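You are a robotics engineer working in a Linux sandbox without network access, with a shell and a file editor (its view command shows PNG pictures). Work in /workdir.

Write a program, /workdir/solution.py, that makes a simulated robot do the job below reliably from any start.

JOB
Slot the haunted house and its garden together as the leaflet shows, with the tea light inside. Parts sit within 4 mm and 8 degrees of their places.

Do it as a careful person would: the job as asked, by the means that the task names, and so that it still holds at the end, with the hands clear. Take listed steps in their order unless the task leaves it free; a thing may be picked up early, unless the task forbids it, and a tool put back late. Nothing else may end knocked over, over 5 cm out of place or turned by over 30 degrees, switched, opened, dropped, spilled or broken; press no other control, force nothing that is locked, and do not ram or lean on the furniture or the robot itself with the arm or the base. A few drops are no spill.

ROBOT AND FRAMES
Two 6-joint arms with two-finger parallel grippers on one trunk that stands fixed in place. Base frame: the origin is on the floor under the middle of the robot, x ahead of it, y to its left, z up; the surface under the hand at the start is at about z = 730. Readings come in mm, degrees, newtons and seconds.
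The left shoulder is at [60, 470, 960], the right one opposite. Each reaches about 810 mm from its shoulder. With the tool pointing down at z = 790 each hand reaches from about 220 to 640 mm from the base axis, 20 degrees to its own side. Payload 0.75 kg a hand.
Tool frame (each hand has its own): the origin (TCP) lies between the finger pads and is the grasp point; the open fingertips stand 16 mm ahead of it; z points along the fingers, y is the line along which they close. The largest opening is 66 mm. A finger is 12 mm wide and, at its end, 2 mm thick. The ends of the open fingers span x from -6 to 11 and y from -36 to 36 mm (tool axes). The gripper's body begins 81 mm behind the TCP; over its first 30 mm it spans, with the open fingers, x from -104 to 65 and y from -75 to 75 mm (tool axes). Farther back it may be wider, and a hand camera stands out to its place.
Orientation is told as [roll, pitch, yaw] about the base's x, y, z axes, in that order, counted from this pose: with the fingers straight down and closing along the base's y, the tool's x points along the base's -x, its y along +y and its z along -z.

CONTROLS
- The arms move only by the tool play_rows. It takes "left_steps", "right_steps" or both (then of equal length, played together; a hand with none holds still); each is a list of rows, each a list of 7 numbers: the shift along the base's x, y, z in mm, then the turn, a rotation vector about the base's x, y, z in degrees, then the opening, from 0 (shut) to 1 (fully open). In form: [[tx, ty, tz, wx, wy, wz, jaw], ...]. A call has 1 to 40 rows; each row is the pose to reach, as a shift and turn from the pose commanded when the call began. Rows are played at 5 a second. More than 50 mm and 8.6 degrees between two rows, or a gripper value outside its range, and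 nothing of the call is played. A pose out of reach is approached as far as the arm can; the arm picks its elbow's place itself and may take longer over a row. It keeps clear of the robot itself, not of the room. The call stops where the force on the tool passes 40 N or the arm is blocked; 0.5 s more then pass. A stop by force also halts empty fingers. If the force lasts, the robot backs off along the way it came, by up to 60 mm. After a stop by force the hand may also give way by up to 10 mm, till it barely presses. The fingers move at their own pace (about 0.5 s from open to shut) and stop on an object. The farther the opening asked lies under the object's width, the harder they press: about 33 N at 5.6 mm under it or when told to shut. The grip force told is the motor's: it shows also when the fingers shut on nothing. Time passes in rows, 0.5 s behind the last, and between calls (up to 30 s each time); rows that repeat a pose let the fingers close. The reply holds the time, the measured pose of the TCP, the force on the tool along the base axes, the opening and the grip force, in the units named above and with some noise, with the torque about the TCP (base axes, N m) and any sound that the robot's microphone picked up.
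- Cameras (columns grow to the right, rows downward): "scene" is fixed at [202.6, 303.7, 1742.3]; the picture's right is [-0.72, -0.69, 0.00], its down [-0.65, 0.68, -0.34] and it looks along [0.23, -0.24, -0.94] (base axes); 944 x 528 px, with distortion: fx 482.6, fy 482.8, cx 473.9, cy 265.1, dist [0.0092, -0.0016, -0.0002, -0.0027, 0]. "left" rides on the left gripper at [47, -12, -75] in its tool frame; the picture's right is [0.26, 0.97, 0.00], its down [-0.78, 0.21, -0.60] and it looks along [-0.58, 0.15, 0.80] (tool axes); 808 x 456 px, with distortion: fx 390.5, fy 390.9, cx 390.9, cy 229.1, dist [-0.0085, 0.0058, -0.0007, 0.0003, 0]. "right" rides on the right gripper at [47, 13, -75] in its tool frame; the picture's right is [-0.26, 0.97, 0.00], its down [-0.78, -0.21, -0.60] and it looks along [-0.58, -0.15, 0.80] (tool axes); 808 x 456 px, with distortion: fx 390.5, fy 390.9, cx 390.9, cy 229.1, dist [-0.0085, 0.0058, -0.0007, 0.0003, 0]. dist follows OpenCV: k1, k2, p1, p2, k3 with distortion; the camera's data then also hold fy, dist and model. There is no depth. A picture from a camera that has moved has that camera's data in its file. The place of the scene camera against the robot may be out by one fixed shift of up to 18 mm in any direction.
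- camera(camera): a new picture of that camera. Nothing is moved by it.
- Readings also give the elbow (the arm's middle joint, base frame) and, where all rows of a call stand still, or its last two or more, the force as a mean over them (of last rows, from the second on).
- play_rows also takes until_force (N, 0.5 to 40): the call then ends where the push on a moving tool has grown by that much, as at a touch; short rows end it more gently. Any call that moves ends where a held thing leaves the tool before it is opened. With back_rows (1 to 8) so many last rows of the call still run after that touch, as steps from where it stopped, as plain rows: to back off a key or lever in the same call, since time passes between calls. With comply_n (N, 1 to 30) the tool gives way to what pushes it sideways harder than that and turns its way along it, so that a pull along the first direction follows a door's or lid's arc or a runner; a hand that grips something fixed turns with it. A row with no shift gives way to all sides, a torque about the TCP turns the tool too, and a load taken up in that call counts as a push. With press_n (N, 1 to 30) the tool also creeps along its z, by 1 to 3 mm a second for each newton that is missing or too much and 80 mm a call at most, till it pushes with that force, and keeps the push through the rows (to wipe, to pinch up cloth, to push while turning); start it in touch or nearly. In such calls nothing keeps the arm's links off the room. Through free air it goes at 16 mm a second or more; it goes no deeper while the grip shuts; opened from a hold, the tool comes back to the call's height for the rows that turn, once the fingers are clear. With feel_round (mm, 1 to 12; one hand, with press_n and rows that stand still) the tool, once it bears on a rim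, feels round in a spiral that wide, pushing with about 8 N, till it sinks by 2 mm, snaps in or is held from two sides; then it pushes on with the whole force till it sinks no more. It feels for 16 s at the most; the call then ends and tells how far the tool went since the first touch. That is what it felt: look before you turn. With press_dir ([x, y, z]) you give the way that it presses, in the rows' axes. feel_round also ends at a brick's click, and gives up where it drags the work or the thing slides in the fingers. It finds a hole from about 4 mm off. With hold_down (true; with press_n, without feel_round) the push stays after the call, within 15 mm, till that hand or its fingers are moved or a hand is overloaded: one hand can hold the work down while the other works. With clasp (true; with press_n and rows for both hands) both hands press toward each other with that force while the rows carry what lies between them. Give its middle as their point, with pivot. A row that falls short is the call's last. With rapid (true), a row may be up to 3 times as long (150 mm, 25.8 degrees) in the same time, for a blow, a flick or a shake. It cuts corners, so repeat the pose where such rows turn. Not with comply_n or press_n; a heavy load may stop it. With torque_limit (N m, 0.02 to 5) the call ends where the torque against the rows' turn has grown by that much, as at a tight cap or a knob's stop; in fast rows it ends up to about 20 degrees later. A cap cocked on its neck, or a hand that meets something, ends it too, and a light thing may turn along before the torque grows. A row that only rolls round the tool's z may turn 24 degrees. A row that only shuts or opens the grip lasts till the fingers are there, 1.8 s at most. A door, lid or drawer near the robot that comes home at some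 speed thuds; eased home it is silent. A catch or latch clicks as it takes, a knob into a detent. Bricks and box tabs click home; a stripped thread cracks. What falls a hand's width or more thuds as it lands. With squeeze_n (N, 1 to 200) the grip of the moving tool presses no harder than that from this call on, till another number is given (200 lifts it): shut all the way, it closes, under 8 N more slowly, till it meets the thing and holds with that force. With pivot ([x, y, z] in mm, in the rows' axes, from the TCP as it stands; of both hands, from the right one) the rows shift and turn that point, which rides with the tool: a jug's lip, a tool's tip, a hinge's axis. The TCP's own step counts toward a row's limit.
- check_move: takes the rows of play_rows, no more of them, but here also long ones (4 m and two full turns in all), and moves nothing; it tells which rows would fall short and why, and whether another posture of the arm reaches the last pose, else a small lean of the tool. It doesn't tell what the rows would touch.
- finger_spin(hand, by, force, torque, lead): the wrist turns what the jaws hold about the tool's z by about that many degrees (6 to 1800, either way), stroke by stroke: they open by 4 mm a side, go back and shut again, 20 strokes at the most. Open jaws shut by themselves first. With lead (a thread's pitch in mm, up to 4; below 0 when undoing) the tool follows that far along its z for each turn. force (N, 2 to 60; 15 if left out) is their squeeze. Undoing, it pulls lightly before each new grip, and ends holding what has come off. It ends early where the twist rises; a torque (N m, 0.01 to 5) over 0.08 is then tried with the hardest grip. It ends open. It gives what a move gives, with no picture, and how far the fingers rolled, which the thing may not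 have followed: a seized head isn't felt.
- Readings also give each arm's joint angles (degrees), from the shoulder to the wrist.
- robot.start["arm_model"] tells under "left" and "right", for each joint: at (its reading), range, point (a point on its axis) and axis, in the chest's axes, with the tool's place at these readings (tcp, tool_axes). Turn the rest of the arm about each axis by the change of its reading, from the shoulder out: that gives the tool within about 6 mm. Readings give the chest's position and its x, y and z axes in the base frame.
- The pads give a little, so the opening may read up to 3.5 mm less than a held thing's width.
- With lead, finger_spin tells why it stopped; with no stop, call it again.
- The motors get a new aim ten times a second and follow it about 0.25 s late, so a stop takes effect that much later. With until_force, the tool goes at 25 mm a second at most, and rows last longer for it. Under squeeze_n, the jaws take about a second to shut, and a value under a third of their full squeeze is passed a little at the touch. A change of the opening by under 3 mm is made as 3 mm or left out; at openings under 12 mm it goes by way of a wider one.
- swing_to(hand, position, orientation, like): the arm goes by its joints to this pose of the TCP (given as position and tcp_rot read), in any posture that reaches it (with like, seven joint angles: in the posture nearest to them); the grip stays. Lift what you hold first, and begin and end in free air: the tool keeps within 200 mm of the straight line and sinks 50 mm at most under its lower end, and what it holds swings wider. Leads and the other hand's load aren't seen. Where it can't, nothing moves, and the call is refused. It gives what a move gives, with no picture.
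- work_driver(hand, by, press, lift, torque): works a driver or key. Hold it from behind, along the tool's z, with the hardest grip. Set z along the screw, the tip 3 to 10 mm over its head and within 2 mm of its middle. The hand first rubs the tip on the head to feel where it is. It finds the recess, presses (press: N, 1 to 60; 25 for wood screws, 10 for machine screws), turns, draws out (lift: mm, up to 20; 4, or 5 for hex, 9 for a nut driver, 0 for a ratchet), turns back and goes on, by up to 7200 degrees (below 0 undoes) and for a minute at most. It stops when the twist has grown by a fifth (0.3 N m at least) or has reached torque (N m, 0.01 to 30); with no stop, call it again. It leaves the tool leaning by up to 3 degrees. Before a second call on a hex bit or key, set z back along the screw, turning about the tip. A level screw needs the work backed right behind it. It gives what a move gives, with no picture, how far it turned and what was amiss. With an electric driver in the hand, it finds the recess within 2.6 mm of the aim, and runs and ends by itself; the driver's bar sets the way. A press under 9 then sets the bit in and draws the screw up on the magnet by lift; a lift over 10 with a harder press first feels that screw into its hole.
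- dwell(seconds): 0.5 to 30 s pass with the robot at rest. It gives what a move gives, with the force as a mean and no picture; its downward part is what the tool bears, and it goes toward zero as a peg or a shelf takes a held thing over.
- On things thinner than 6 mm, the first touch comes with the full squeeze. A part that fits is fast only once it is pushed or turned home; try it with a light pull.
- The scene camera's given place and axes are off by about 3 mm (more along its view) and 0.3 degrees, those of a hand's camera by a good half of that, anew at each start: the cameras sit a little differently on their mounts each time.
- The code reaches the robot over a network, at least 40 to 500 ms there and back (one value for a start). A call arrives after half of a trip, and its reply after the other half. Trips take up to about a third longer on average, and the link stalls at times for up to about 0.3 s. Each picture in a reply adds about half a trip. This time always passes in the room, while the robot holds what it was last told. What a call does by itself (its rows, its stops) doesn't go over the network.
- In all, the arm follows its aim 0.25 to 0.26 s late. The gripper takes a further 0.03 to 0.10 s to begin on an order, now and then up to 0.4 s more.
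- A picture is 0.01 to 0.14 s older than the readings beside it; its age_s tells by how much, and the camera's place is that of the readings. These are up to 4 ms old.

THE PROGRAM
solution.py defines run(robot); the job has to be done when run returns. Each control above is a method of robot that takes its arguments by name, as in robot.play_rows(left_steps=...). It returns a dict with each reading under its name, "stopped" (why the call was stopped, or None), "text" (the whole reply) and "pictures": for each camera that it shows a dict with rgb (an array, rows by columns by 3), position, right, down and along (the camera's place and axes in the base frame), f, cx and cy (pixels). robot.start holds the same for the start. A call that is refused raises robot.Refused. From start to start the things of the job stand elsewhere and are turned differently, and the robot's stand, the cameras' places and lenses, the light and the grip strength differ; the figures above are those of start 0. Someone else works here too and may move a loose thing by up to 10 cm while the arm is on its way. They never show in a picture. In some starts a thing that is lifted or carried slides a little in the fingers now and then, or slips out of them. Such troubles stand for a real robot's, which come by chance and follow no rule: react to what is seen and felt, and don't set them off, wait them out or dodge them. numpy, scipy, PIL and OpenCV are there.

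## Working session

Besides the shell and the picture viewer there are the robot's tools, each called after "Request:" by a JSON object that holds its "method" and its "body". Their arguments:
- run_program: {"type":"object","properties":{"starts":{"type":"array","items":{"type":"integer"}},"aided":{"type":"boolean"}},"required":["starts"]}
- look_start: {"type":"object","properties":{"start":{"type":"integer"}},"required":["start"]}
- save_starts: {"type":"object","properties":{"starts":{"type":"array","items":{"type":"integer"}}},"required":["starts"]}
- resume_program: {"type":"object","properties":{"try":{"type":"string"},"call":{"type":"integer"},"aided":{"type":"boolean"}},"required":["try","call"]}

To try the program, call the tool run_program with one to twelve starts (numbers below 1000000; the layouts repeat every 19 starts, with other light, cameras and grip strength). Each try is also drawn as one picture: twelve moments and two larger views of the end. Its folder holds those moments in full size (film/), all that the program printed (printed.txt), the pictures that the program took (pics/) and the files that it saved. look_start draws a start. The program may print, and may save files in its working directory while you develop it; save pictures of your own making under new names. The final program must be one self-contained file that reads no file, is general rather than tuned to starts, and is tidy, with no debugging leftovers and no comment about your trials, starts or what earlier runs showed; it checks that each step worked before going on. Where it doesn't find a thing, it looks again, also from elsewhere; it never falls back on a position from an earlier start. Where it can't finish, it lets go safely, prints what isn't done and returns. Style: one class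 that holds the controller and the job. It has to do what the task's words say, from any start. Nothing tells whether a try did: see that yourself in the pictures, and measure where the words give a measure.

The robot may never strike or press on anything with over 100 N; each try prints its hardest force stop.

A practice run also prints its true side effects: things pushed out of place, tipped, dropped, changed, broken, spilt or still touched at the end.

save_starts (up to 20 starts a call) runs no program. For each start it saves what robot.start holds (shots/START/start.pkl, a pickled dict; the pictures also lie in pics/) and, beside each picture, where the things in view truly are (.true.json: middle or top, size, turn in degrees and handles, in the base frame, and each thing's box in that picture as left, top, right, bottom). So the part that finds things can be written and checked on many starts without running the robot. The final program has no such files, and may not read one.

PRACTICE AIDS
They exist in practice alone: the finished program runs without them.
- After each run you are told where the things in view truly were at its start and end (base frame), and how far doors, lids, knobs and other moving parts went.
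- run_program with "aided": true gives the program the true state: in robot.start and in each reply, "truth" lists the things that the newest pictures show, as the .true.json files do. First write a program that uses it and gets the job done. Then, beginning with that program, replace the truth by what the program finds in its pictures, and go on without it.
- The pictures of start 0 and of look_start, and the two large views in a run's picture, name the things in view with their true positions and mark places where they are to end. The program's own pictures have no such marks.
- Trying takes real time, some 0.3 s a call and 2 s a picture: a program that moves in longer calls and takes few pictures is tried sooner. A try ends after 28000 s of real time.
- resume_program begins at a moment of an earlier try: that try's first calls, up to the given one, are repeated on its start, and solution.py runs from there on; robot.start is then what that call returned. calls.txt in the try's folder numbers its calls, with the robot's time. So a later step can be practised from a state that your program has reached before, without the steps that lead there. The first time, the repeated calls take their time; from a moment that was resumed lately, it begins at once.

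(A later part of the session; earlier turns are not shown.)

View /workdir/pics/g.png

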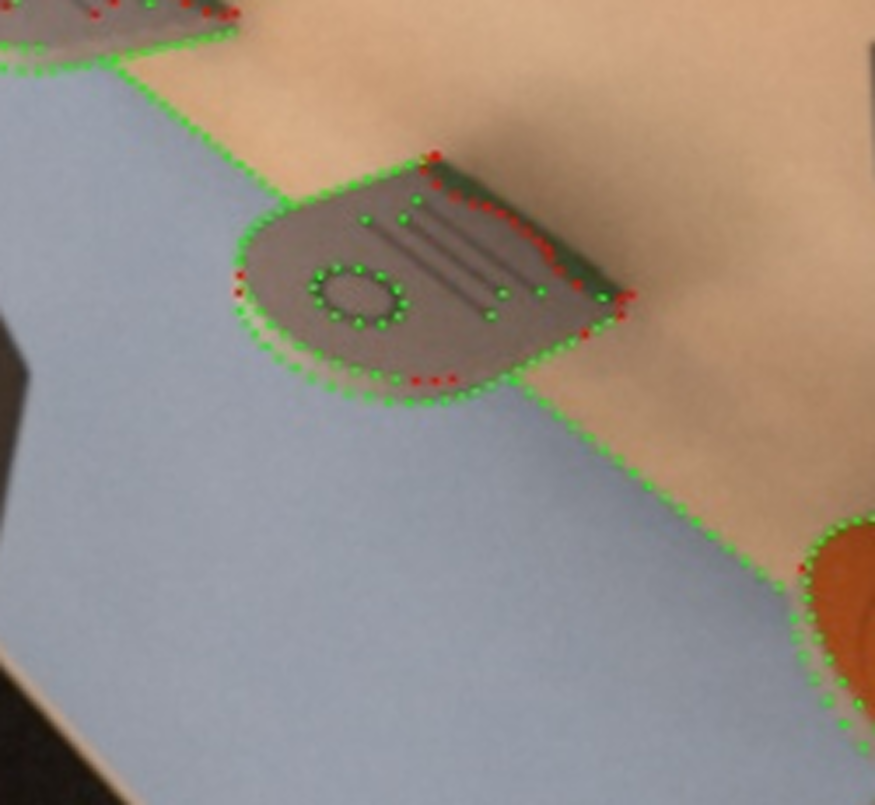

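```bash
cd /workdir; cat dev/conf.json; wc -l src/*.py; cat src/h_job.py
```

```text
{"keep":false,"maxfail":1,"resume":"028_start95/snap/t11_c611.pkl","exp":["exp5",[11],["plain","x2.5","x4","x2.5ns","x2.5hs","xy","rock","xyy","light"]]}
   127 src/a_geom.py
   109 src/b_arm.py
   304 src/c_shapes.py
   319 src/d_vision.py
   274 src/e_space.py
   540 src/f_job.py
   212 src/g_job.py
   537 src/h_job.py
  2422 total
    # ---- keeping track of things

    def find_slide(self, views, thing):
        """The set roof, and a thing on it, may have slid along the ridge: sees how far."""
        base, roof = self.base, self.named("roof")
        if self.is_set(roof) and rides_on(thing, roof):
            rest, seat, rated = base.local, roof.local, []
            for slide in (0, -5, 5, -10, 10, -15, 15):
                base.local, roof.local = rest, seat @ shift(slide * Y)
                result = self.measure(views, [roof])
                rated.append((agreement(result)[0] - abs(slide) if result else 0, base.local, roof.local))
            _, base.local, roof.local = max(rated, key=lambda rating: rating[0])

    def inspect(self, thing):
        """Whether a thing is about where it is thought to be; looks from another side if need be."""
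        arm = self.idle_arm(world(thing)[:3, 3])
        anchors = [thing.parent] if self.is_set(thing) else []
        for _ in range(2):
            self.aim_at(arm, thing, anchors)
            views = [self.look(arm)]
            self.find_slide(views, thing)
            if self.measure(views, [thing], search=24):
                return True
        return False

    def is_set(self, thing):
        return thing.parent is not None and root_of(thing) is self.base

    def seek(self, thing, reach):
        """Looks for a thing that stands by itself: round where it was, then farther out."""
        was, kind, rests = thing.local, thing.kind, thing.kind.rests
        centre = np.r_[carry(was, thing.shape.middle)[:2], self.mat]
        for view in itertools.chain(self.views_round(centre), self.survey_views(centre, reach)):
            searches = [(rests + kind.falls, self.mat - 3)]
            if thing.name not in BOARDS:
                boards = [self.base] + self.racks()
                self.measure([view], [], boards)
                nearest = min(boards, key=lambda board: length(board.local[:3, 3] - centre))
                searches += [(rests + kind.falls, nearest.local[2, 3])]
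            if is_card(thing):
                searches += [([(shift(-thing.home[:3, 3]) @ thing.home, kind.key)], thing.home[2, 3])]
            for search in searches:
                if self.spot(thing, view, *search):
                    attach(thing, self.board_under(thing) if is_card(thing) else None)
                    if self.inspect(thing):
                        return True
                thing.parent, thing.local = None, was
        return False

    def keep_track(self, thing):
        """Makes sure where a thing is. It may have been moved with its board, or by itself."""
        if self.inspect(thing):
            return
        board = root_of(thing)
        if board is not thing and (self.inspect(board) or self.seek(board, 160)):
            if self.inspect(thing):
                return
        loosen(thing)
        if not self.seek(thing, np.inf):
            raise RuntimeError(f"the {thing.name} is nowhere to be seen")

    def anchor_of(self, part, task):
        """What a part has to be placed against: its guide till it has entered, or its support."""
        return self.named(task.guide if task.guide and not self.has_entered(part, task) else task.on)

    def watch(self, arm, task):
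        """Places a held part against its support, with both cameras."""
        part, anchor = arm.held, self.anchor_of(arm.held, task)
        for search, strict in ((16, True), (30, True), (16, False)):
            views = [self.look(arm), self.look(arm.other)]
            self.find_slide(views, anchor)
            if self.measure(views, [part, anchor], [self.named(task.guide or task.on)], search,
                            strict=strict):
                return
            self.aim_at(arm.other, part, [anchor])
        raise RuntimeError(f"the {part.name} isn't seen over the {anchor.name}")

    def find_in_hand(self, arm, then=None):
        """Sees with the other camera how a part lies in the fingers; it may have swivelled."""
        part, pose = arm.held, arm.held.local
        for swivels in ([0], sorted(range(-90, 91, 15), key=abs)):
            self.aim_at(arm.other, part, then=then)
            view = self.look(arm.other)
            for part.local in turn(Y, np.array(swivels)) @ pose:
                if self.measure([view], [part], (), 30, [(part, LOOSE_PLAY), self.freedom(part)]):
                    return
            part.local = pose
        raise RuntimeError(f"the {part.name} isn't seen in the {arm.side} hand")

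    def like_turn(self, part, goal):
        """Of a goal's turns in which a part looks alike, the one nearest to the part's."""
        goals = goal @ part.kind.turns
        return goals[length(step_of(inverse(goals) @ world(part))[:, 3:]).argmin()]

    def offset_from(self, part, goal):
        return step_of(inverse(self.like_turn(part, goal)) @ world(part))

    def has_entered(self, part, task):
        offset = self.offset_from(part, self.goal_of(task))
        room = 5 + offset[2] / 30 * bool(task.guide) + 5 * (task.name == "roof")
        return (offset[2] < task.depth - min(3.5, 0.4 * task.depth) and length(offset[:2]) < room
                and length(offset[3:]) < 15)

    def slide_of(self, task):
        """How far the roof stands from its place along the ridge, where that matters to a task."""
        place = next(other.place for other in LEAFLET if other.name == "roof")
        return task.slides * (inverse(world(self.base)) @ world(self.named("roof")) - place)[1, 3]

    def sits_in_place(self, part, task):
        """Whether a part is well within its bounds, both on its support and over the base."""
        for goal in (self.goal_of(task), self.ideal_of(task)):
            offset = self.offset_from(part, goal)
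            middle = carry(moved(offset), part.shape.middle) - part.shape.middle
            spin = offset[3:5] if part.name == "tea light" else offset[3:]
            if max(length(middle), length(offset[:3])) > 3.5 or offset[2] > 2 or length(spin) > 6:
                return False
        return abs(self.slide_of(task)) < 3

    # ---- taking hold, and letting go

    def way_out(self, arm, hand, obstacles):
        """A pose near a given one that has more room, and a free straight way from it."""
        ways, lengths = unit([Z, Z - hand[:3, 2] * 1.01, -hand[:3, 2]]), np.arange(6, 80, 6)
        poses = (shift(ways[:, None] * lengths[:, None]) @ hand).reshape(-1, 4, 4)
        gaps = gaps_between(gripper(round(arm.width)), poses, obstacles, 14)
        gaps = np.where(joint_room(joints_for(arm.side, poses)) > -4, gaps, -99).reshape(3, -1)
        worth = gaps + 5 * np.sqrt(np.clip(np.minimum.accumulate(gaps, axis=1) + 1, 0, 9)) - lengths / 20
        worth += 3 * np.minimum(1, np.minimum.accumulate(gaps, axis=1))
        return poses[worth.argmax()]

    def grip(self, arm, part, style, hold):
        """Closes the fingers on a part, with the hand at a pose in the part's frame."""
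        giver = self.holder_of(part)
        self.set_opening(arm, style.opening)
        obstacles = self.obstacles(None) + (self.bodies(giver) if giver else [])
        above = inverse(world(part)) @ shift(7 * style.pinch * Z) @ world(part) @ hold
        stand_off = inverse(world(part)) @ self.way_out(arm, world(part) @ above, obstacles)
        self.travel(arm, joints_for(arm.side, world(part) @ stand_off))
        free = [(part, GIVEN_PLAY)] if giver else None
        if not self.measure([self.look(arm)], [], [part], 24, free) and not giver:
            raise RuntimeError(f"the {part.name} isn't where it was")
        poses = between(world(part) @ stand_off, world(part) @ above,
                        (0, 0, 0.1, 0.25, 0.4, 0.55, 0.7, 0.8, 0.9, 0.96, 1))
        if style.pinch:
            self.trace(arm, np.vstack([poses, straddling(world(part) @ hold, style)]), True)
            self.glide(arm, shift(-0.7 * Z) @ world(arm.hand), touching=True)
        else:
            self.trace(arm, poses)
        arm.opening, arm.style = 0, style
        self.send(arm, [arm.command], squeeze_n=style.squeeze)
        if not self.holds_on(arm) or arm.width > style.opening - 1.5:
            self.let_go(arm, style.opening)
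            raise RuntimeError(f"the {arm.side} hand missed the {part.name}")

    def holds_on(self, arm):
        return arm.width > max(0.8, arm.style.width - 7)

    def carry_off(self, arm, part, grasp):
        arm.held, arm.grip.local, arm.setbacks = part, PADS, 0
        part.parent, part.local = arm.grip, inverse(grasp @ PADS)

    def let_go(self, arm, opening):
        """Eases off, opens the fingers and draws them clear."""
        self.glide(arm, world(arm.hand), touching=True)
        arm.held = None
        self.set_opening(arm, opening)
        obstacles = self.obstacles(None) + self.bodies(arm.other)
        self.glide(arm, self.way_out(arm, world(arm.hand), obstacles), 3)

    def stays_put(self, arm, board):
        """Whether a board is seen to lie level, rather than to hang on the part taken from it."""
        rest = board.local
        seen = self.measure([self.look(arm)], [], [board]) or self.inspect(board)
        change = step_of(inverse(rest) @ board.local)
        if change[2] > 7 or length(change[3:5]) > 2.5:
            board.local, seen = rest, False
        return seen

    def lift(self, arm, board):
        """Lifts a gripped part; a card is rocked as it rises, lest its board come along."""
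        part, hand = arm.held, world(arm.hand)
        rises = np.r_[0, 0, 0, 0, np.linspace(0.3, 13, 22), 17, 22, 27, LIFT]
        beat, size = np.arange(len(rises)) * np.pi / 3, (rises < 11) * is_card(part)
        rocking = turn(Z, 1.2 * size * np.sin(beat)) @ turn(X, size * np.sin(0.6 * beat))
        poses = shift(rises[:, None] * Z) @ world(part) @ rocking @ inverse(self.in_hand(arm))
        self.trace(arm, poses, True)
        if board and not self.stays_put(arm, board):
            self.glide(arm, hand, 2, True)
            attach(part, board)
            self.let_go(arm, arm.style.opening)
            raise RuntimeError(f"the {board.name} came along with the {part.name}")

    def drag(self, board, goal):
        """Slides the base by its rim, or a rack by one of its cards."""
        self.keep_track(board)
        handles = [board] if board is self.base else [t for t in self.things if t.parent is board]
        motion, options = goal @ inverse(board.local), []
        for handle in handles:
            for start in self.starts(handle)[:2]:
                holds = start.twists @ start.style.grasps
                hands = world(handle) @ holds
                costs = (start.costs + awkwardness(start.arm.side, motion @ hands, LIFT)
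                         + (hands[:, 2, 3] - self.mat) / 20
                         + length(hands[:, :2, 3] - board.local[:2, 3]) / 50)
                options.append((costs.min(), start.arm, handle, holds[costs.argmin()]))
        cost, arm, handle, hold = min(options, key=lambda option: option[0])
        if not np.isfinite(cost):
            raise RuntimeError(f"no hand can slide the {board.name}")
        self.grip(arm, handle, handle.kind.styles[0], hold)
        aim = world(arm.hand)
        for _ in range(2):
            start, rest = world(arm.hand), goal[:3, 3] - board.local[:3, 3]
            swing = (heading(goal[:2, 0]) - heading(board.local[:2, 0]) + 180) % 360 - 180
            if length(rest[:2]) < 5 and abs(swing) < 3:
                break
            aim = shift(rest * (1, 1, 0)) @ about(board.local[:3, 3], turn(Z, swing)) @ aim
            self.glide(arm, aim, 2.5, True)
            gone = world(arm.hand) @ inverse(start)
            gone = shift((world(arm.hand) - start)[:3, 3] * (1, 1, 0)) @ about(start[:3, 3], turn(Z, heading(gone[:2, 0])))
            board.local = gone @ board.local
            if not self.measure([self.look(arm)], [], [board], 24):
                break
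        self.let_go(arm, arm.style.opening)
        for thing in [board] + self.loose_parts():
            if gaps_between(board.shape, board.local[None], [thing])[0] < 3:
                self.keep_track(thing)

    def hand_over(self, giver, posture, take):
        taker, part = giver.other, giver.held
        self.travel(giver, posture)
        self.find_in_hand(giver, joints_for(taker.side, world(part) @ take @ BACKED_OFF))
        self.grip(taker, part, part.kind.styles[0], take)
        self.carry_off(taker, part, take)
        self.let_go(giver, giver.style.opening)

    # ---- setting a part

    def carry_through(self, arm, goal, poses):
        """Takes a held part through poses over a goal; tells how high above it the part ends."""
        self.trace(arm, goal @ poses @ inverse(self.in_hand(arm)), True)
        return (inverse(goal) @ world(arm.held))[2, 3]

    def slant_of(self, arm, goal):
        """How far a command has to go aside for each mm below a top, to press straight on it."""
        way = yielding_way(arm.side, arm.joints, self.in_hand(arm)[:3, 3]) @ goal[:3, :3]
        return Z - way / way[2]

    def nest(self, arm, goal, task, attempt):
        """Works the held part's foot into its hole, by the handiest corner or by the next one.
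        Tells whether it has sunk."""
        part, obstacles = arm.held, self.obstacles(arm.held) + self.bodies(arm.other)
        rim, peg = goal @ shift(task.depth * Z), part.kind.peg

        def cost(corner):
            poses = rim @ nesting(peg, corner)[(5, 20, 28), :]
            hands = poses @ inverse(self.in_hand(arm))
            gap = min(gaps_between(gripper(round(arm.width)), hands, obstacles, 10).min(),
                      7 + gaps_between(part.shape, poses[:1], obstacles, 10)[0])
            lever = abs(inverse(self.in_hand(arm))[0, 3] - corner[0] * peg.toe[0])
            return strain(joints_for(arm.side, hands)).sum() + 12 / max(0.1, gap) + lever / 30

        rated = sorted((cost(corner), corner) for corner in itertools.product((-1, 1), repeat=2))
        handy = [corner for price, corner in rated if price <= rated[0][0] + 6]
        sweep = (0.6 if task.slides else 1) * (1 + min(attempt, 3) / 8)
        poses = nesting(peg, handy[attempt % len(handy)], self.slant_of(arm, goal), sweep)
        lead = between(inverse(rim) @ world(part), poses[0], (0, 0.5))
        return self.carry_through(arm, rim, np.vstack([lead, poses])) < -1.5

    def route(self, part, task, rises):
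        """The poses of a part at some heights on its way in, in the frame of its goal."""
        goal = mouth = self.like_turn(part, self.goal_of(task))
        if task.guide:
            mouth = self.like_turn(part, world(self.named(task.guide)) @ turn(Z, 90))
        hug = world(self.base)[:3, :3] @ task.hug @ goal[:3, :3]
        return (between(np.eye(4), inverse(goal) @ mouth, np.clip(rises / 40, 0, 1))
                @ shift(np.outer(rises, Z) + np.outer(np.clip((50 - rises) / 20, 0, 1), hug)))

    def wiggle(self, arm, goal, task, radius):
        """Eases a stuck part off, and presses it on again while it circles."""
        rise, ease = (inverse(goal) @ world(arm.held))[2, 3], min(3, task.depth / 4)
        stages = [(0, 0), (-ease, 0), (-ease, radius / 2), (4, radius), (4, radius), (4, 0)]
        sinks, sways = staged(stages, (0, 3, 6, 16, 31, 36)).T
        circling = turn(Z, 30 * np.arange(len(sways)))[:, :3, 0] * sways[:, None]
        self.carry_through(arm, goal, shift(circling + np.outer(sinks.clip(0), self.slant_of(arm, goal)))
                           @ self.route(arm.held, task, rise - sinks))

    def work_down(self, arm, goal, task):
        """Lowers the held part in short stretches for as long as it sinks."""
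        rise = aim = (inverse(goal) @ world(arm.held))[2, 3]
        while -2 < aim > rise - 7:
            aim = max(rise - 11, -3)
            rises = np.linspace(rise - 1, aim, 11)
            pressing = shift(np.outer((-rises).clip(0), self.slant_of(arm, goal)))
            rise = self.carry_through(arm, goal, pressing @ self.route(arm.held, task, rises))

    def true_up(self, arm, task):
        """Slides the roof along its ridge, by itself or by the part in its chimney."""
        aim, ridge = shift(0.5 * Z) @ world(arm.hand), world(self.base)[:3, 1]
        end = world(arm.held)[:3, 3] @ ridge - self.slide_of(task)
        for _ in range(5):
            miss = world(arm.held)[:3, 3] @ ridge - end
            if abs(miss) < 0.5:
                return
            aim = shift(-miss * ridge) @ aim
            self.glide(arm, aim, 1, True)

    def press_on(self, arm, task, twist, attempt):
        """Takes a held part as far into its place as it will go."""
        part, goal = arm.held, self.like_turn(arm.held, self.goal_of(task))
        if self.has_entered(part, task):
            if attempt:
                self.wiggle(arm, goal, task, min(1.5 + attempt, 4.5) * (0.6 if task.slides else 1))
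        elif not part.kind.peg:
            rises = np.r_[np.arange(self.offset_from(part, goal)[2] - task.depth, 0, 6), 8, 8, 6, 4]
            self.carry_through(arm, goal, self.route(part, task, task.depth + rises))
        elif not self.nest(arm, self.goal_of(task) @ twist, task, attempt):
            return
        self.work_down(arm, goal, task)

    def seat(self, arm, task):
        """Brings a held part over its place and works it home, while the other hand watches."""
        part, home = arm.held, False
        twist = self.holds(part, self.goal_of(task), self.as_held(arm), task)[arm.side].twists[0]
        if not self.has_entered(part, task):
            hover = shift((task.depth + HOVER) * Z) @ self.goal_of(task) @ twist
            self.travel(arm, joints_for(arm.side, hover @ inverse(self.in_hand(arm))))
        self.aim_at(arm.other, part, [self.anchor_of(part, task)])
        self.watch(arm, task)
        for attempt in range(7):
            before = self.offset_from(part, self.goal_of(task))[2]
            if home:
                self.true_up(arm, task)
            else:
                self.press_on(arm, task, twist, attempt)
            self.glide(arm, world(arm.hand), touching=True)
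            self.watch(arm, task)
            rise = self.offset_from(part, self.goal_of(task))[2]
            home = self.has_entered(part, task) and rise < (2.2 if abs(rise - before) < 0.8 else 1.2)
            if home and abs(self.slide_of(task)) < (1.6 if attempt < 3 else 2.5):
                return
            if length(step_of(arm.grip.local)[3:]) > 20 and not self.has_entered(part, task):
                break
        arm.setbacks += 1
        raise RuntimeError(f"the {part.name} doesn't go home")

    def stand_down(self, arm, task):
        """Stands a held solid on a level top, to wait there."""
        part, spot = arm.held, self.goal_of(task)
        spot = spot @ self.holds(part, spot, self.as_held(arm), task)[arm.side].twists[0]
        self.travel(arm, joints_for(arm.side, shift(HOVER * Z) @ spot @ inverse(self.in_hand(arm))))
        self.find_in_hand(arm)
        self.carry_through(arm, spot, shift(np.outer(np.linspace(HOVER, -5, 12), Z)))
        self.release(arm, None)

    def release(self, arm, support):
        part = arm.held
        attach(part, support)
        part.play = SLOTTED_PLAY if support else LOOSE_PLAY
        openings = (arm.style.opening, (arm.style.opening + arm.style.snug) // 2)
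        roomy = [opening for opening in openings
                 if crowding(world(arm.hand)[None], LIFT, opening, self.obstacles(part))[0] < 1.5]
        self.let_go(arm, max(roomy + [arm.style.snug]))
        if not self.measure([self.look(arm.other)], [part]):
            self.keep_track(part)

    def make_room(self, part, task, cost):
        """Slides a rack if that makes a part in it or behind it much easier to fetch."""
        rack = min(self.racks(), key=lambda rack: length((world(part) - rack.local)[:3, 3]))
        if (min(start.costs.min() for start in self.starts(part)) > 5 + 5 * lies_flat(part)
                and any(thing.parent is rack and not lies_flat(thing) for thing in self.things)):
            pose = self.best_rack_pose(rack, part, task, cost)
            if pose is not None:
                self.drag(rack, pose)
                return True
        return False

    def advance(self, part, task):
        """Does the next thing that brings a part nearer to its place."""
        plan, holder = self.plan(part, task), self.holder_of(part)
        if not holder and self.make_room(part, task, plan.cost):
            return
        if not np.isfinite(plan.cost):
            raise RuntimeError(f"no grasp takes the {part.name} to its place")
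        arm, style = plan.start.arm, plan.start.style
        if not holder:
            board, grasp = part.parent, style.grasps[plan.index]
            self.grip(arm, part, style, plan.start.twists[plan.index] @ grasp)
            self.carry_off(arm, part, grasp)
            if not (plan.way == "straight" and self.has_entered(part, task)):
                self.lift(arm, None if style.pinch else board)
        if plan.way == "handover":
            self.hand_over(arm, plan.posture, plan.take)
        elif plan.task.depth:
            self.seat(arm, plan.task)
            self.release(arm, self.named(plan.task.on))
        else:
            self.stand_down(arm, plan.task)

    def recover(self, task):
        """After a mishap: draws the hands clear, and sees what they still hold."""
        for arm in self.arms:
            part = arm.held
            if part and not self.holds_on(arm):
                loosen(part)
                low = carry(part.local, part.shape.cloud)[:, 2].min()
                arm.held, part.local = None, shift((self.mat + 2 - low) * Z) @ part.local
            if not arm.held:
                self.let_go(arm, max(arm.opening, min(FULL_OPENING, round(arm.width) + 16)))
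        for arm in filter(lambda arm: arm.held, self.arms):
            low = carry(world(arm.held), arm.held.shape.cloud)[:, 2].min()
            rise = np.clip(self.goal_of(task)[2, 3] + task.depth + LIFT - low, 1, task.depth + LIFT)
            self.glide(arm, shift(rise * Z) @ world(arm.hand), 3, True)
            self.take_command(arm)
            self.find_in_hand(arm)
            self.keep_track(self.named(task.on))

    def persist(self, action, task):
        """Repeats an action till it tells that it is done, and recovers from mishaps on the way."""
        shaken = False
        for _ in range(12):
            try:
                if shaken:
                    self.recover(task)
                shaken = False
                if action():
                    return
            except Exception as mishap:
                print(f"At the {task.name}: {mishap}.")
                shaken = True
        raise RuntimeError(f"the {task.name} doesn't get to its place")

    def set_part(self, task):
        taken = [part for number, part in self.set_parts.items() if number != task.number]
        part = max((thing for thing in self.things
                    if thing.name == task.name and not any(thing is other for other in taken)),
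                   key=lambda thing: abs(world(thing)[1, 3]))

        def is_home():
            return not self.holder_of(part) and self.sits_in_place(part, task)

        def go_on():
            if not self.holder_of(part):
                self.keep_track(part)
            if not is_home():
                self.advance(part, task)
            return is_home()

        self.persist(go_on, task)
        attach(part, self.named(task.on))
        self.set_parts[task.number] = part

    def place_base(self):
        pose = self.best_base_pose()
        if pose is not None:
            self.drag(self.base, pose)
        return True

    def check_work(self):
        """Looks the set parts over from both sides, and strikes off those that have shifted. The
        walls can't have while the roof is on them."""
        views, shifted = [], []
        for arm in self.arms:
            self.aim_at(arm, self.base)
            views.append(self.look(arm))
            self.park(arm)
        self.find_slide(views, self.named("roof"))
        for task in (task for task in LEAFLET[:0:-1] if task.number in self.set_parts):
            part = self.set_parts[task.number]
            seen = (self.measure(views, [part], search=0) and self.sits_in_place(part, task)
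                    or self.inspect(part))
            roofed = seen and task.name == "roof" and self.has_entered(part, task)
            if not (seen and self.sits_in_place(part, task) or roofed and "bat" in shifted):
                shifted.append(task.name)
                del self.set_parts[task.number]
            if roofed:
                break
        return True

    def get_ready(self):
        if not self.things:
            for arm in self.arms:
                self.take_command(arm)
            self.find_base()
        if self.mat is None:
            self.calibrate()
        self.survey()
        return True

    def assemble(self):
        """Goes through the leaflet's open steps and checks the work, in up to three rounds."""
        for _ in range(3):
            try:
                for task in LEAFLET:
                    if task.number not in self.set_parts:
                        if len(self.set_parts) == 1:
                            self.persist(self.place_base, task)
                        self.set_part(task)
            except RuntimeError as mishap:
                print(f"Looking the work over: {mishap}.")
                for arm in filter(lambda arm: arm.held, self.arms):
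                    self.put_down(arm)
            self.persist(self.check_work, LEAFLET[-1])
            if len(self.set_parts) == len(LEAFLET):
                return

    def put_down(self, arm):
        """Lays a held part on the mat, where there is room."""
        part, hand = arm.held, world(arm.hand)
        low = min(carry(world(part), part.shape.cloud)[:, 2].min(), hand[2, 3] - FINGERTIP)
        steps = grid(range(280, 520, 20), range(-400, 401, 20), [self.mat + LIFT])
        steps -= (*hand[:2, 3], low)
        joints = joints_for(arm.side, shift(steps[np.argsort(length(steps))]) @ hand)
        joints = joints[joint_room(joints) > 0]
        self.travel(arm, *joints[self.clearance(arm, joints, self.obstacles(part)) > LIFT - 8][:5])
        self.glide(arm, shift((1 - LIFT) * Z) @ world(arm.hand), 3, True)
        loosen(part)
        self.let_go(arm, arm.style.opening)

    def run(self):
        try:
            self.persist(self.get_ready, LEAFLET[0])
            self.assemble()
        except RuntimeError as mishap:
            print(f"Stopping: {mishap}.")
        for arm in self.arms:
            try:
                if arm.held:
                    self.put_down(arm)
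                self.park(arm)
            except Exception as mishap:
                print(f"The {arm.side} hand isn't clear: {mishap}.")
        undone = [task.name for task in LEAFLET if task.number not in self.set_parts]
        print("Not done: " + ", ".join(undone) + "." if undone else "All parts are in their places.")


def run(robot):
    HouseBuilder(robot).run()
```

```bash
cd /workdir; cat src/e_space.py
```

```text
# ---------------------------------------------------------- parts and grasps

ROOMY, LIFT, HOVER = 60.0, 30.0, 13.0
BOARDS = ("base", "rack", "leaflet")


def distance_to(model, points):
    """About how far points of a model's frame lie outside it."""
    points = points.astype(np.float32)
    gaps = [functools.reduce(np.maximum, (points @ plane[:3] + plane[3]
                                          for plane in planes.astype(np.float32)))
            for planes in model.blocks]
    if model.sheet is not None:
        beside = -on_sheet(model.sheet, points[..., 0], points[..., 2])
        gaps.append(np.hypot(np.maximum(np.abs(points[..., 1]) - CARD / 2, 0), np.maximum(beside, 0)))
    return functools.reduce(np.minimum, gaps)


def gaps_between(model, poses, obstacles, enough=ROOMY):
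    """For each pose of a model, its distance from the nearest obstacle, up to enough."""
    gaps = np.full(len(poses), float(enough))
    for obstacle in obstacles:
        relative = inverse(world(obstacle)) @ poses
        distance = distance_to(obstacle.shape, carry(relative, model.middle[None])[:, 0])
        near = np.flatnonzero((distance < model.radius + gaps) & (gaps > 0))
        for chunk in np.array_split(near, 1 + len(near) // 200) if len(near) else ():
            distance = distance_to(obstacle.shape, carry(relative[chunk], model.centres))
            bound = np.minimum(gaps[chunk], (distance + model.reaches).min(1))
            rows, bunches = np.nonzero(distance - model.reaches < bound[:, None])
            found = distance_to(obstacle.shape, carry(relative[chunk[rows]], model.bunches[bunches]))
            np.minimum.at(gaps, chunk[rows], (found - model.paddings[bunches]).min(-1))
    return gaps


def floor_at(z):
    below = Record(blocks=[np.array([[0, 0, 1, 0]])], sheet=None)
    return frame("floor", None, shift(z * Z), shape=below)


STAND = frame("stand", shape=Record(blocks=[np.array([[1, 0, 0, -180], [0, 0, 1, -840]])], sheet=None))


def crowding(hands, rise, opening, obstacles):
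    """A cost for how near a gripper comes to things as it rises from each pose."""
    gaps = np.full(len(hands), 11.5)
    for height in np.linspace(0, rise, 2 + int(rise / 25)):
        free = gaps > 0
        gaps[free] = np.minimum(gaps[free], gaps_between(
            gripper(opening), shift(height * Z) @ hands[free], obstacles, 11.5))
    return np.where(gaps > 0, 12 / (np.abs(gaps) + 0.5) - 1, np.inf)


def awkwardness(side, hands, rise):
    """A cost for an arm's postures as it rises from each pose."""
    low, high = (strain(joints_for(side, shift(height * Z) @ hands)) for height in (0, rise))
    return low + 0.3 * high + (angle_between(hands[:, :3, 2], -Z) / 50) ** 2


def varied(poses, costs, count):
    """The indices of the cheapest poses, leaving out those much like a cheaper one."""
    order = np.argsort(costs)[:np.isfinite(costs).sum()]
    cells = np.c_[poses[order, :3, 3] / 10, poses[order, :3, 2] * 5, poses[order, :3, 0]].round()
    return order[np.sort(np.unique(cells, axis=0, return_index=True)[1])][:count]


def grasps_at(points, yaws, bite, leans=np.arange(0, 360, 5)):
    """Tool poses round closing axes that pass through points; the tips reach bite beyond."""
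    approach = turn(Y, leans) @ TOOL_DOWN @ shift((-2.5, 0, bite - FINGERTIP))
    axes = shift(np.array(points, float))[:, None] @ turn(Z, np.array(yaws, float))
    return (axes[:, :, None] @ approach).reshape(-1, 4, 4)


def style(width, grasps, costs=0, slack=16, squeeze=200, pinch=False, weak=False):
    """A way to hold a thing that is so wide between the fingers: its grasps, and their costs.
    A weak one will do to carry the thing, but not to work it into its place."""
    return Record(width=width, grasps=grasps, costs=costs + np.zeros(len(grasps)), pinch=pinch,
                  opening=min(FULL_OPENING, round(width + slack)), snug=round(width + 5),
                  squeeze=squeeze, weak=weak or pinch)


def by_faces(model):
    """The grasps by a card's faces that keep enough of it between the pads, even if it sags."""
    pitch = max(4.0, model.radius / 12)
    points = grid(np.arange(-13, 14) * pitch, [0], np.arange(-4, 115, pitch))
    grasps = grasps_at(points[on_sheet(model.sheet, points[:, 0], points[:, 2]) > 1], [0], 5)

    def covered(across, along, sag=0):
        spots = carry(grasps, grid(across, [0], along))
        return (on_sheet(model.sheet, spots[..., 0], spots[..., 2] + sag) > 0).mean(1)

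    pads, sagged = (covered((-2.5, 2.5, 7.5), range(-3, 16, 3), sag) for sag in (0, 12))
    good = ((pads > 0.48) & (covered((-2.5, 2.5, 7.5), (10, 14)) > 0.8)
            & (covered([2.5], (-10, -30)) == 0))
    centres = carry(grasps, [(2.5, 0, 8)])[:, 0]
    costs = (5 * (1 - pads) ** 2 + 2 * (1 - sagged) ** 2 + length(centres - model.middle) / 80
             + (centres[:, 0] / 22) ** 2)
    return style(CARD, grasps[good], costs[good])


def by_edges(model):
    """The gentle pinches by two edges that lift a card where it lies flat: a style for each width."""
    leans, across, along = np.arange(-45, 46, 15), np.arange(-6, 7, 2), np.arange(-90, 90, 0.5)
    raised = np.tile(6 * np.abs(np.sin(np.radians(leans))), 2)[:, None] * Z
    hands, found = shift(raised) @ grasps_at([-CARD / 2 * Z], (0, 180), 0, leans), {}
    for angle, offset in grid(np.arange(0, 180, 15), np.arange(-51, 52, 3)):
        strip = shift(model.middle) @ turn(X, 90) @ turn(Z, angle) @ shift(offset * X)
        points = carry(strip, grid(across, along, [0]))
        inside = (on_sheet(model.sheet, points[:, 0], points[:, 2]) > 0).reshape(len(across), -1)
        ends = np.flatnonzero(np.diff(inside.any(0)))
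        for first, last in itertools.product(ends[::2], ends[1::2]):
            width, bearing = 3 * round((last - first) / 6), inside[:, (first + 2, last - 1)]
            opposed = across[bearing.all(1)]
            if 9 <= width < FULL_OPENING and len(opposed) and abs(opposed.mean()) < 4.5:
                cost = (6 - 3 * bearing.mean() + abs(opposed.mean()) / 4 + abs(offset) / 15
                        + max(0, width - 52) / 4)
                middle = strip @ shift((along[first] + along[last] + 0.5) / 2 * Y)
                found.setdefault(width, []).append((middle @ hands, np.full(len(hands), cost)))
    return [style(width, *map(np.concatenate, zip(*pinches)), squeeze=6, pinch=True)
            for width, pinches in found.items()]


def straddling(hand, style):
    """The poses by which open fingers come down on the ground at both sides of a flat card. Where
    it barely fits between them, one comes down first and pushes it clear of the other."""
    aside = max(0, 5.5 - (style.opening - style.width) / 2)
    stages = [(aside, 7, 1), (aside, -1.5, 1), (-aside, -1.5, 1), (-aside, -3, 0), (-aside, -3, 0)]
    sideways, heights, tilts = staged(stages, (0, 7, 14, 20, 22)).T
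    leaning = about((0, style.opening / 2, FINGERTIP), turn(X, 1.3 * aside * tilts))
    return shift(heights[:, None] * Z) @ hand @ shift(sideways[:, None] * Y) @ leaning


def peg(toe, tilts, inset, overrun):
    """How a part finds its hole: tilted so that one toe is lowest, it comes down so far inside
    the hole's corner, and slides so far against that corner."""
    return Record(toe=np.array(toe), tilts=np.array(tilts), inset=np.array(inset),
                  overrun=np.array(overrun))


def tab_peg(model):
    foot = np.abs(model.cloud[model.cloud[:, 2] < 1 - TAB, 0]).max(initial=0)
    if not foot:
        return None
    return peg((foot, CARD / 2, -TAB), (min(7, np.degrees(1.25 / foot)), 12), (2, 2.2), (6, 8))


def block_peg(half_width, bottom):
    return peg((half_width, half_width, bottom), (7, 7), (4, 4), (4.5, 4.5))


def nesting(peg, corner, slant=0 * Z, sweep=1.0):
    """The poses over its hole's rim by which a peg comes down, slides against one side and then
    into the corner, and rights itself. Below the rim they slant, to press straight."""
    (in_x, in_y), (over_x, over_y) = np.array([-peg.inset, peg.overrun * sweep]) * corner
    stages = [(0, 0, HOVER, 0), (in_x, in_y, 3, 1), (in_x, in_y, -2.5, 1), (in_x, over_y, -3, 1),
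              (over_x, 0.4 * over_y, -4, 1), (-over_x / 4, 0, -6, 0.3), (0, 0, -6, 0)]
    steps = staged(stages, (0, 5, 10, 20, 28, 33, 36))
    tilts = steps[:, 3:] * peg.tilts * corner
    return (shift(steps[:, :3] + np.maximum(0, -steps[:, 2:3]) * slant)
            @ about(peg.toe * (*corner, 1), turn(X, -tilts[:, 1]) @ turn(Y, tilts[:, 0])))


def resting(model, tilt, key):
    """How a thing rests on a level top after a tilt, and the colour that gives it away there."""
    pose = moved((0, 0, 0, *tilt))
    pivot = carry(pose, key.point if key else model.middle)
    return shift(-np.r_[pivot[:2], carry(pose, model.cloud)[:, 2].min()]) @ pose, key


def kind(model, turns, styles=(), peg=None, key=None, falls=()):
    """What things of one kind share: they look alike after each of so many turns about their z,
    are held in those styles, the usual one first, and may lie tilted in those ways after a fall."""
    return Record(shape=model, turns=turn(Z, np.arange(turns) * 360 / turns), styles=styles,
                  peg=peg, key=key, rests=[resting(model, 0 * Z, key)],
                  falls=[resting(model, tilt, key) for tilt in falls])


def part_kind(model, turns, styles, *traits, **more):
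    """A kind, without the grasps in which the open gripper would touch the part itself."""
    for way in styles:
        gaps = gaps_between(gripper(way.opening), way.grasps, [frame("part", shape=model)], 8)
        free = gaps > (min(2, (way.opening - way.width) / 2 - 1.5) if way.pinch else 5)
        way.grasps, way.costs = way.grasps[free], way.costs[free]
    return kind(model, turns, [way for way in styles if len(way.grasps)], *traits, **more)


def card_kind(model):
    key = key_colour(model.colour, model.middle[2], model.radius / 2, 0.2)
    found = part_kind(model, 2, [by_faces(model), *by_edges(model)], tab_peg(model), key, [90 * X])
    found.rests = []
    return found


def kinds():
    def stacked(width, heights, bite, yaws=(0,), cost=0, rising_cost=0, **more):
        grasps = grasps_at([(0, 0, z) for z in heights], yaws, bite)
        costs = cost + rising_cost * (np.array(heights) - heights[0])
        return [style(width, grasps, np.repeat(costs, len(grasps) // len(heights)), **more)]

    leans = np.arange(-40, 41, 5)
    rims = np.vstack([grasps_at([(-142.25, 50, -1.5)], (90, 270), 3.5, leans),
                      grasps_at([(-116, 84.25, -1.5)], (0, 180), 3.5, leans)])
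    found = {
        **{name: card_kind(model) for name, model in cards().items()},
        "tea light": part_kind(tea_light(), 24, stacked(36, (12, 14), 5, rising_cost=0.35),
                               block_peg(12.7, 0), falls=[90 * Y]),
        "roof": part_kind(roof(), 2, stacked(20, (66, 70, 74, 78), 8, (0, 90), rising_cost=0.15),
                          key=key_colour(BRICK, 78, 8, 0.5), falls=[90 * X, 118 * Y]),
        "tower": part_kind(tower(), 4, stacked(36, range(20, 105, 12), 9), block_peg(18, 0)),
        "cap": part_kind(cap(), 4, stacked(43.2, (6, 8), 6, squeeze=15)
                         + stacked(27, [32], 2, cost=5, squeeze=8, weak=True), block_peg(13, -9),
                         key_colour(ORANGE, 25, 12, 0.4), [52 * Y, 113 * Y]),
        "base": kind(garden(), 1, [style(15.5, rims, slack=30)], key=key_colour(GREEN, 0, 70, 0.25)),
        "rack": kind(slab(82.5, 120.5, WOOD, GRAIN), 2, key=key_colour(WOOD, 0, 60, 0.4)),
        "leaflet": kind(leaflet(), 1)}
    found["tower"].rests.append(resting(tower(), 90 * Y, key_colour(YELLOW, 66, 36, 0.015)))
    return found


def is_card(thing):
    return thing.shape.sheet is not None


def lies_flat(thing):
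    return is_card(thing) and abs(world(thing)[2, 1]) > 0.5


def give_of(part, pose, seated):
    """How a grasp may be off a part's true pose: a card leans in its slot, a loose solid
    swivels in the closing fingers."""
    if is_card(part) and abs(pose[2, 1]) < 0.5:
        return about(-TAB / 2 * Z, turn(X, np.array([0, -2.5, 2.5])))
    return turn(Z, np.array([0.0] if seated or len(part.kind.turns) != 4 else [0, -14, 14]))


def reach_costs(part):
    """Roughly, how awkward it is for each arm to take a part from above."""
    hands = world(part) @ part.kind.turns[:, None] @ part.kind.styles[0].grasps[::5]
    hands = hands[hands[..., 2, 2] < -0.55]
    return [awkwardness(side, hands, LIFT).min(initial=99) for side in MIRROR]


def at(x, y, z, yaw=0):
    return shift((x, y, z)) @ turn(Z, yaw)


def step(name, on, place, depth, guide=None, slides=False, hug=0 * Z, numbers=itertools.count()):
    """A part, what it is set on, its place there, and how far it goes into that place. It may be
    guided there by a part that it crosses, be free to slide along the roof's ridge, or hug an
    edge that leads it into its slit."""
    return Record(name=name, on=on, place=place, depth=depth, guide=guide, slides=slides, hug=hug,
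                  number=next(numbers))


LEAFLET = [
    step("tea light", "base", at(-15, 38, -4), 4),
    step("window wall", "base", at(-15, 72, 0), TAB),
    step("door wall", "base", at(-15, 4, 0), TAB),
    step("side wall", "base", at(-57, 38, 0, 90), 62, hug=2 * X),
    step("side wall", "base", at(27, 38, 0, 90), 62, hug=-2 * X),
    step("roof", "base", at(-15, 38, 55.5), 12, slides=True),
    step("bat", "roof", at(0, 0, 84.4), TAB, slides=True),
    step("tower", "base", at(-116, 50, -10), 10),
    step("cap", "tower", at(0, 0, 114), 9),
    step("black tree", "base", at(98, 52, 0), TAB),
    step("brown tree", "base", at(98, 52, 0, 90), 102, guide="black tree"),
    step("gravestone", "base", at(56, -38, 0), TAB),
    step("gravestone", "base", at(116, -38, 0), TAB),
    step("pumpkin", "base", at(-62, -38, 0), TAB),
    step("ghost", "base", at(-118, -38, 0), TAB),
    step("fence", "base", at(-95, -82, 0), TAB),
    step("fence", "base", at(84, -82, 0), TAB),
]
```

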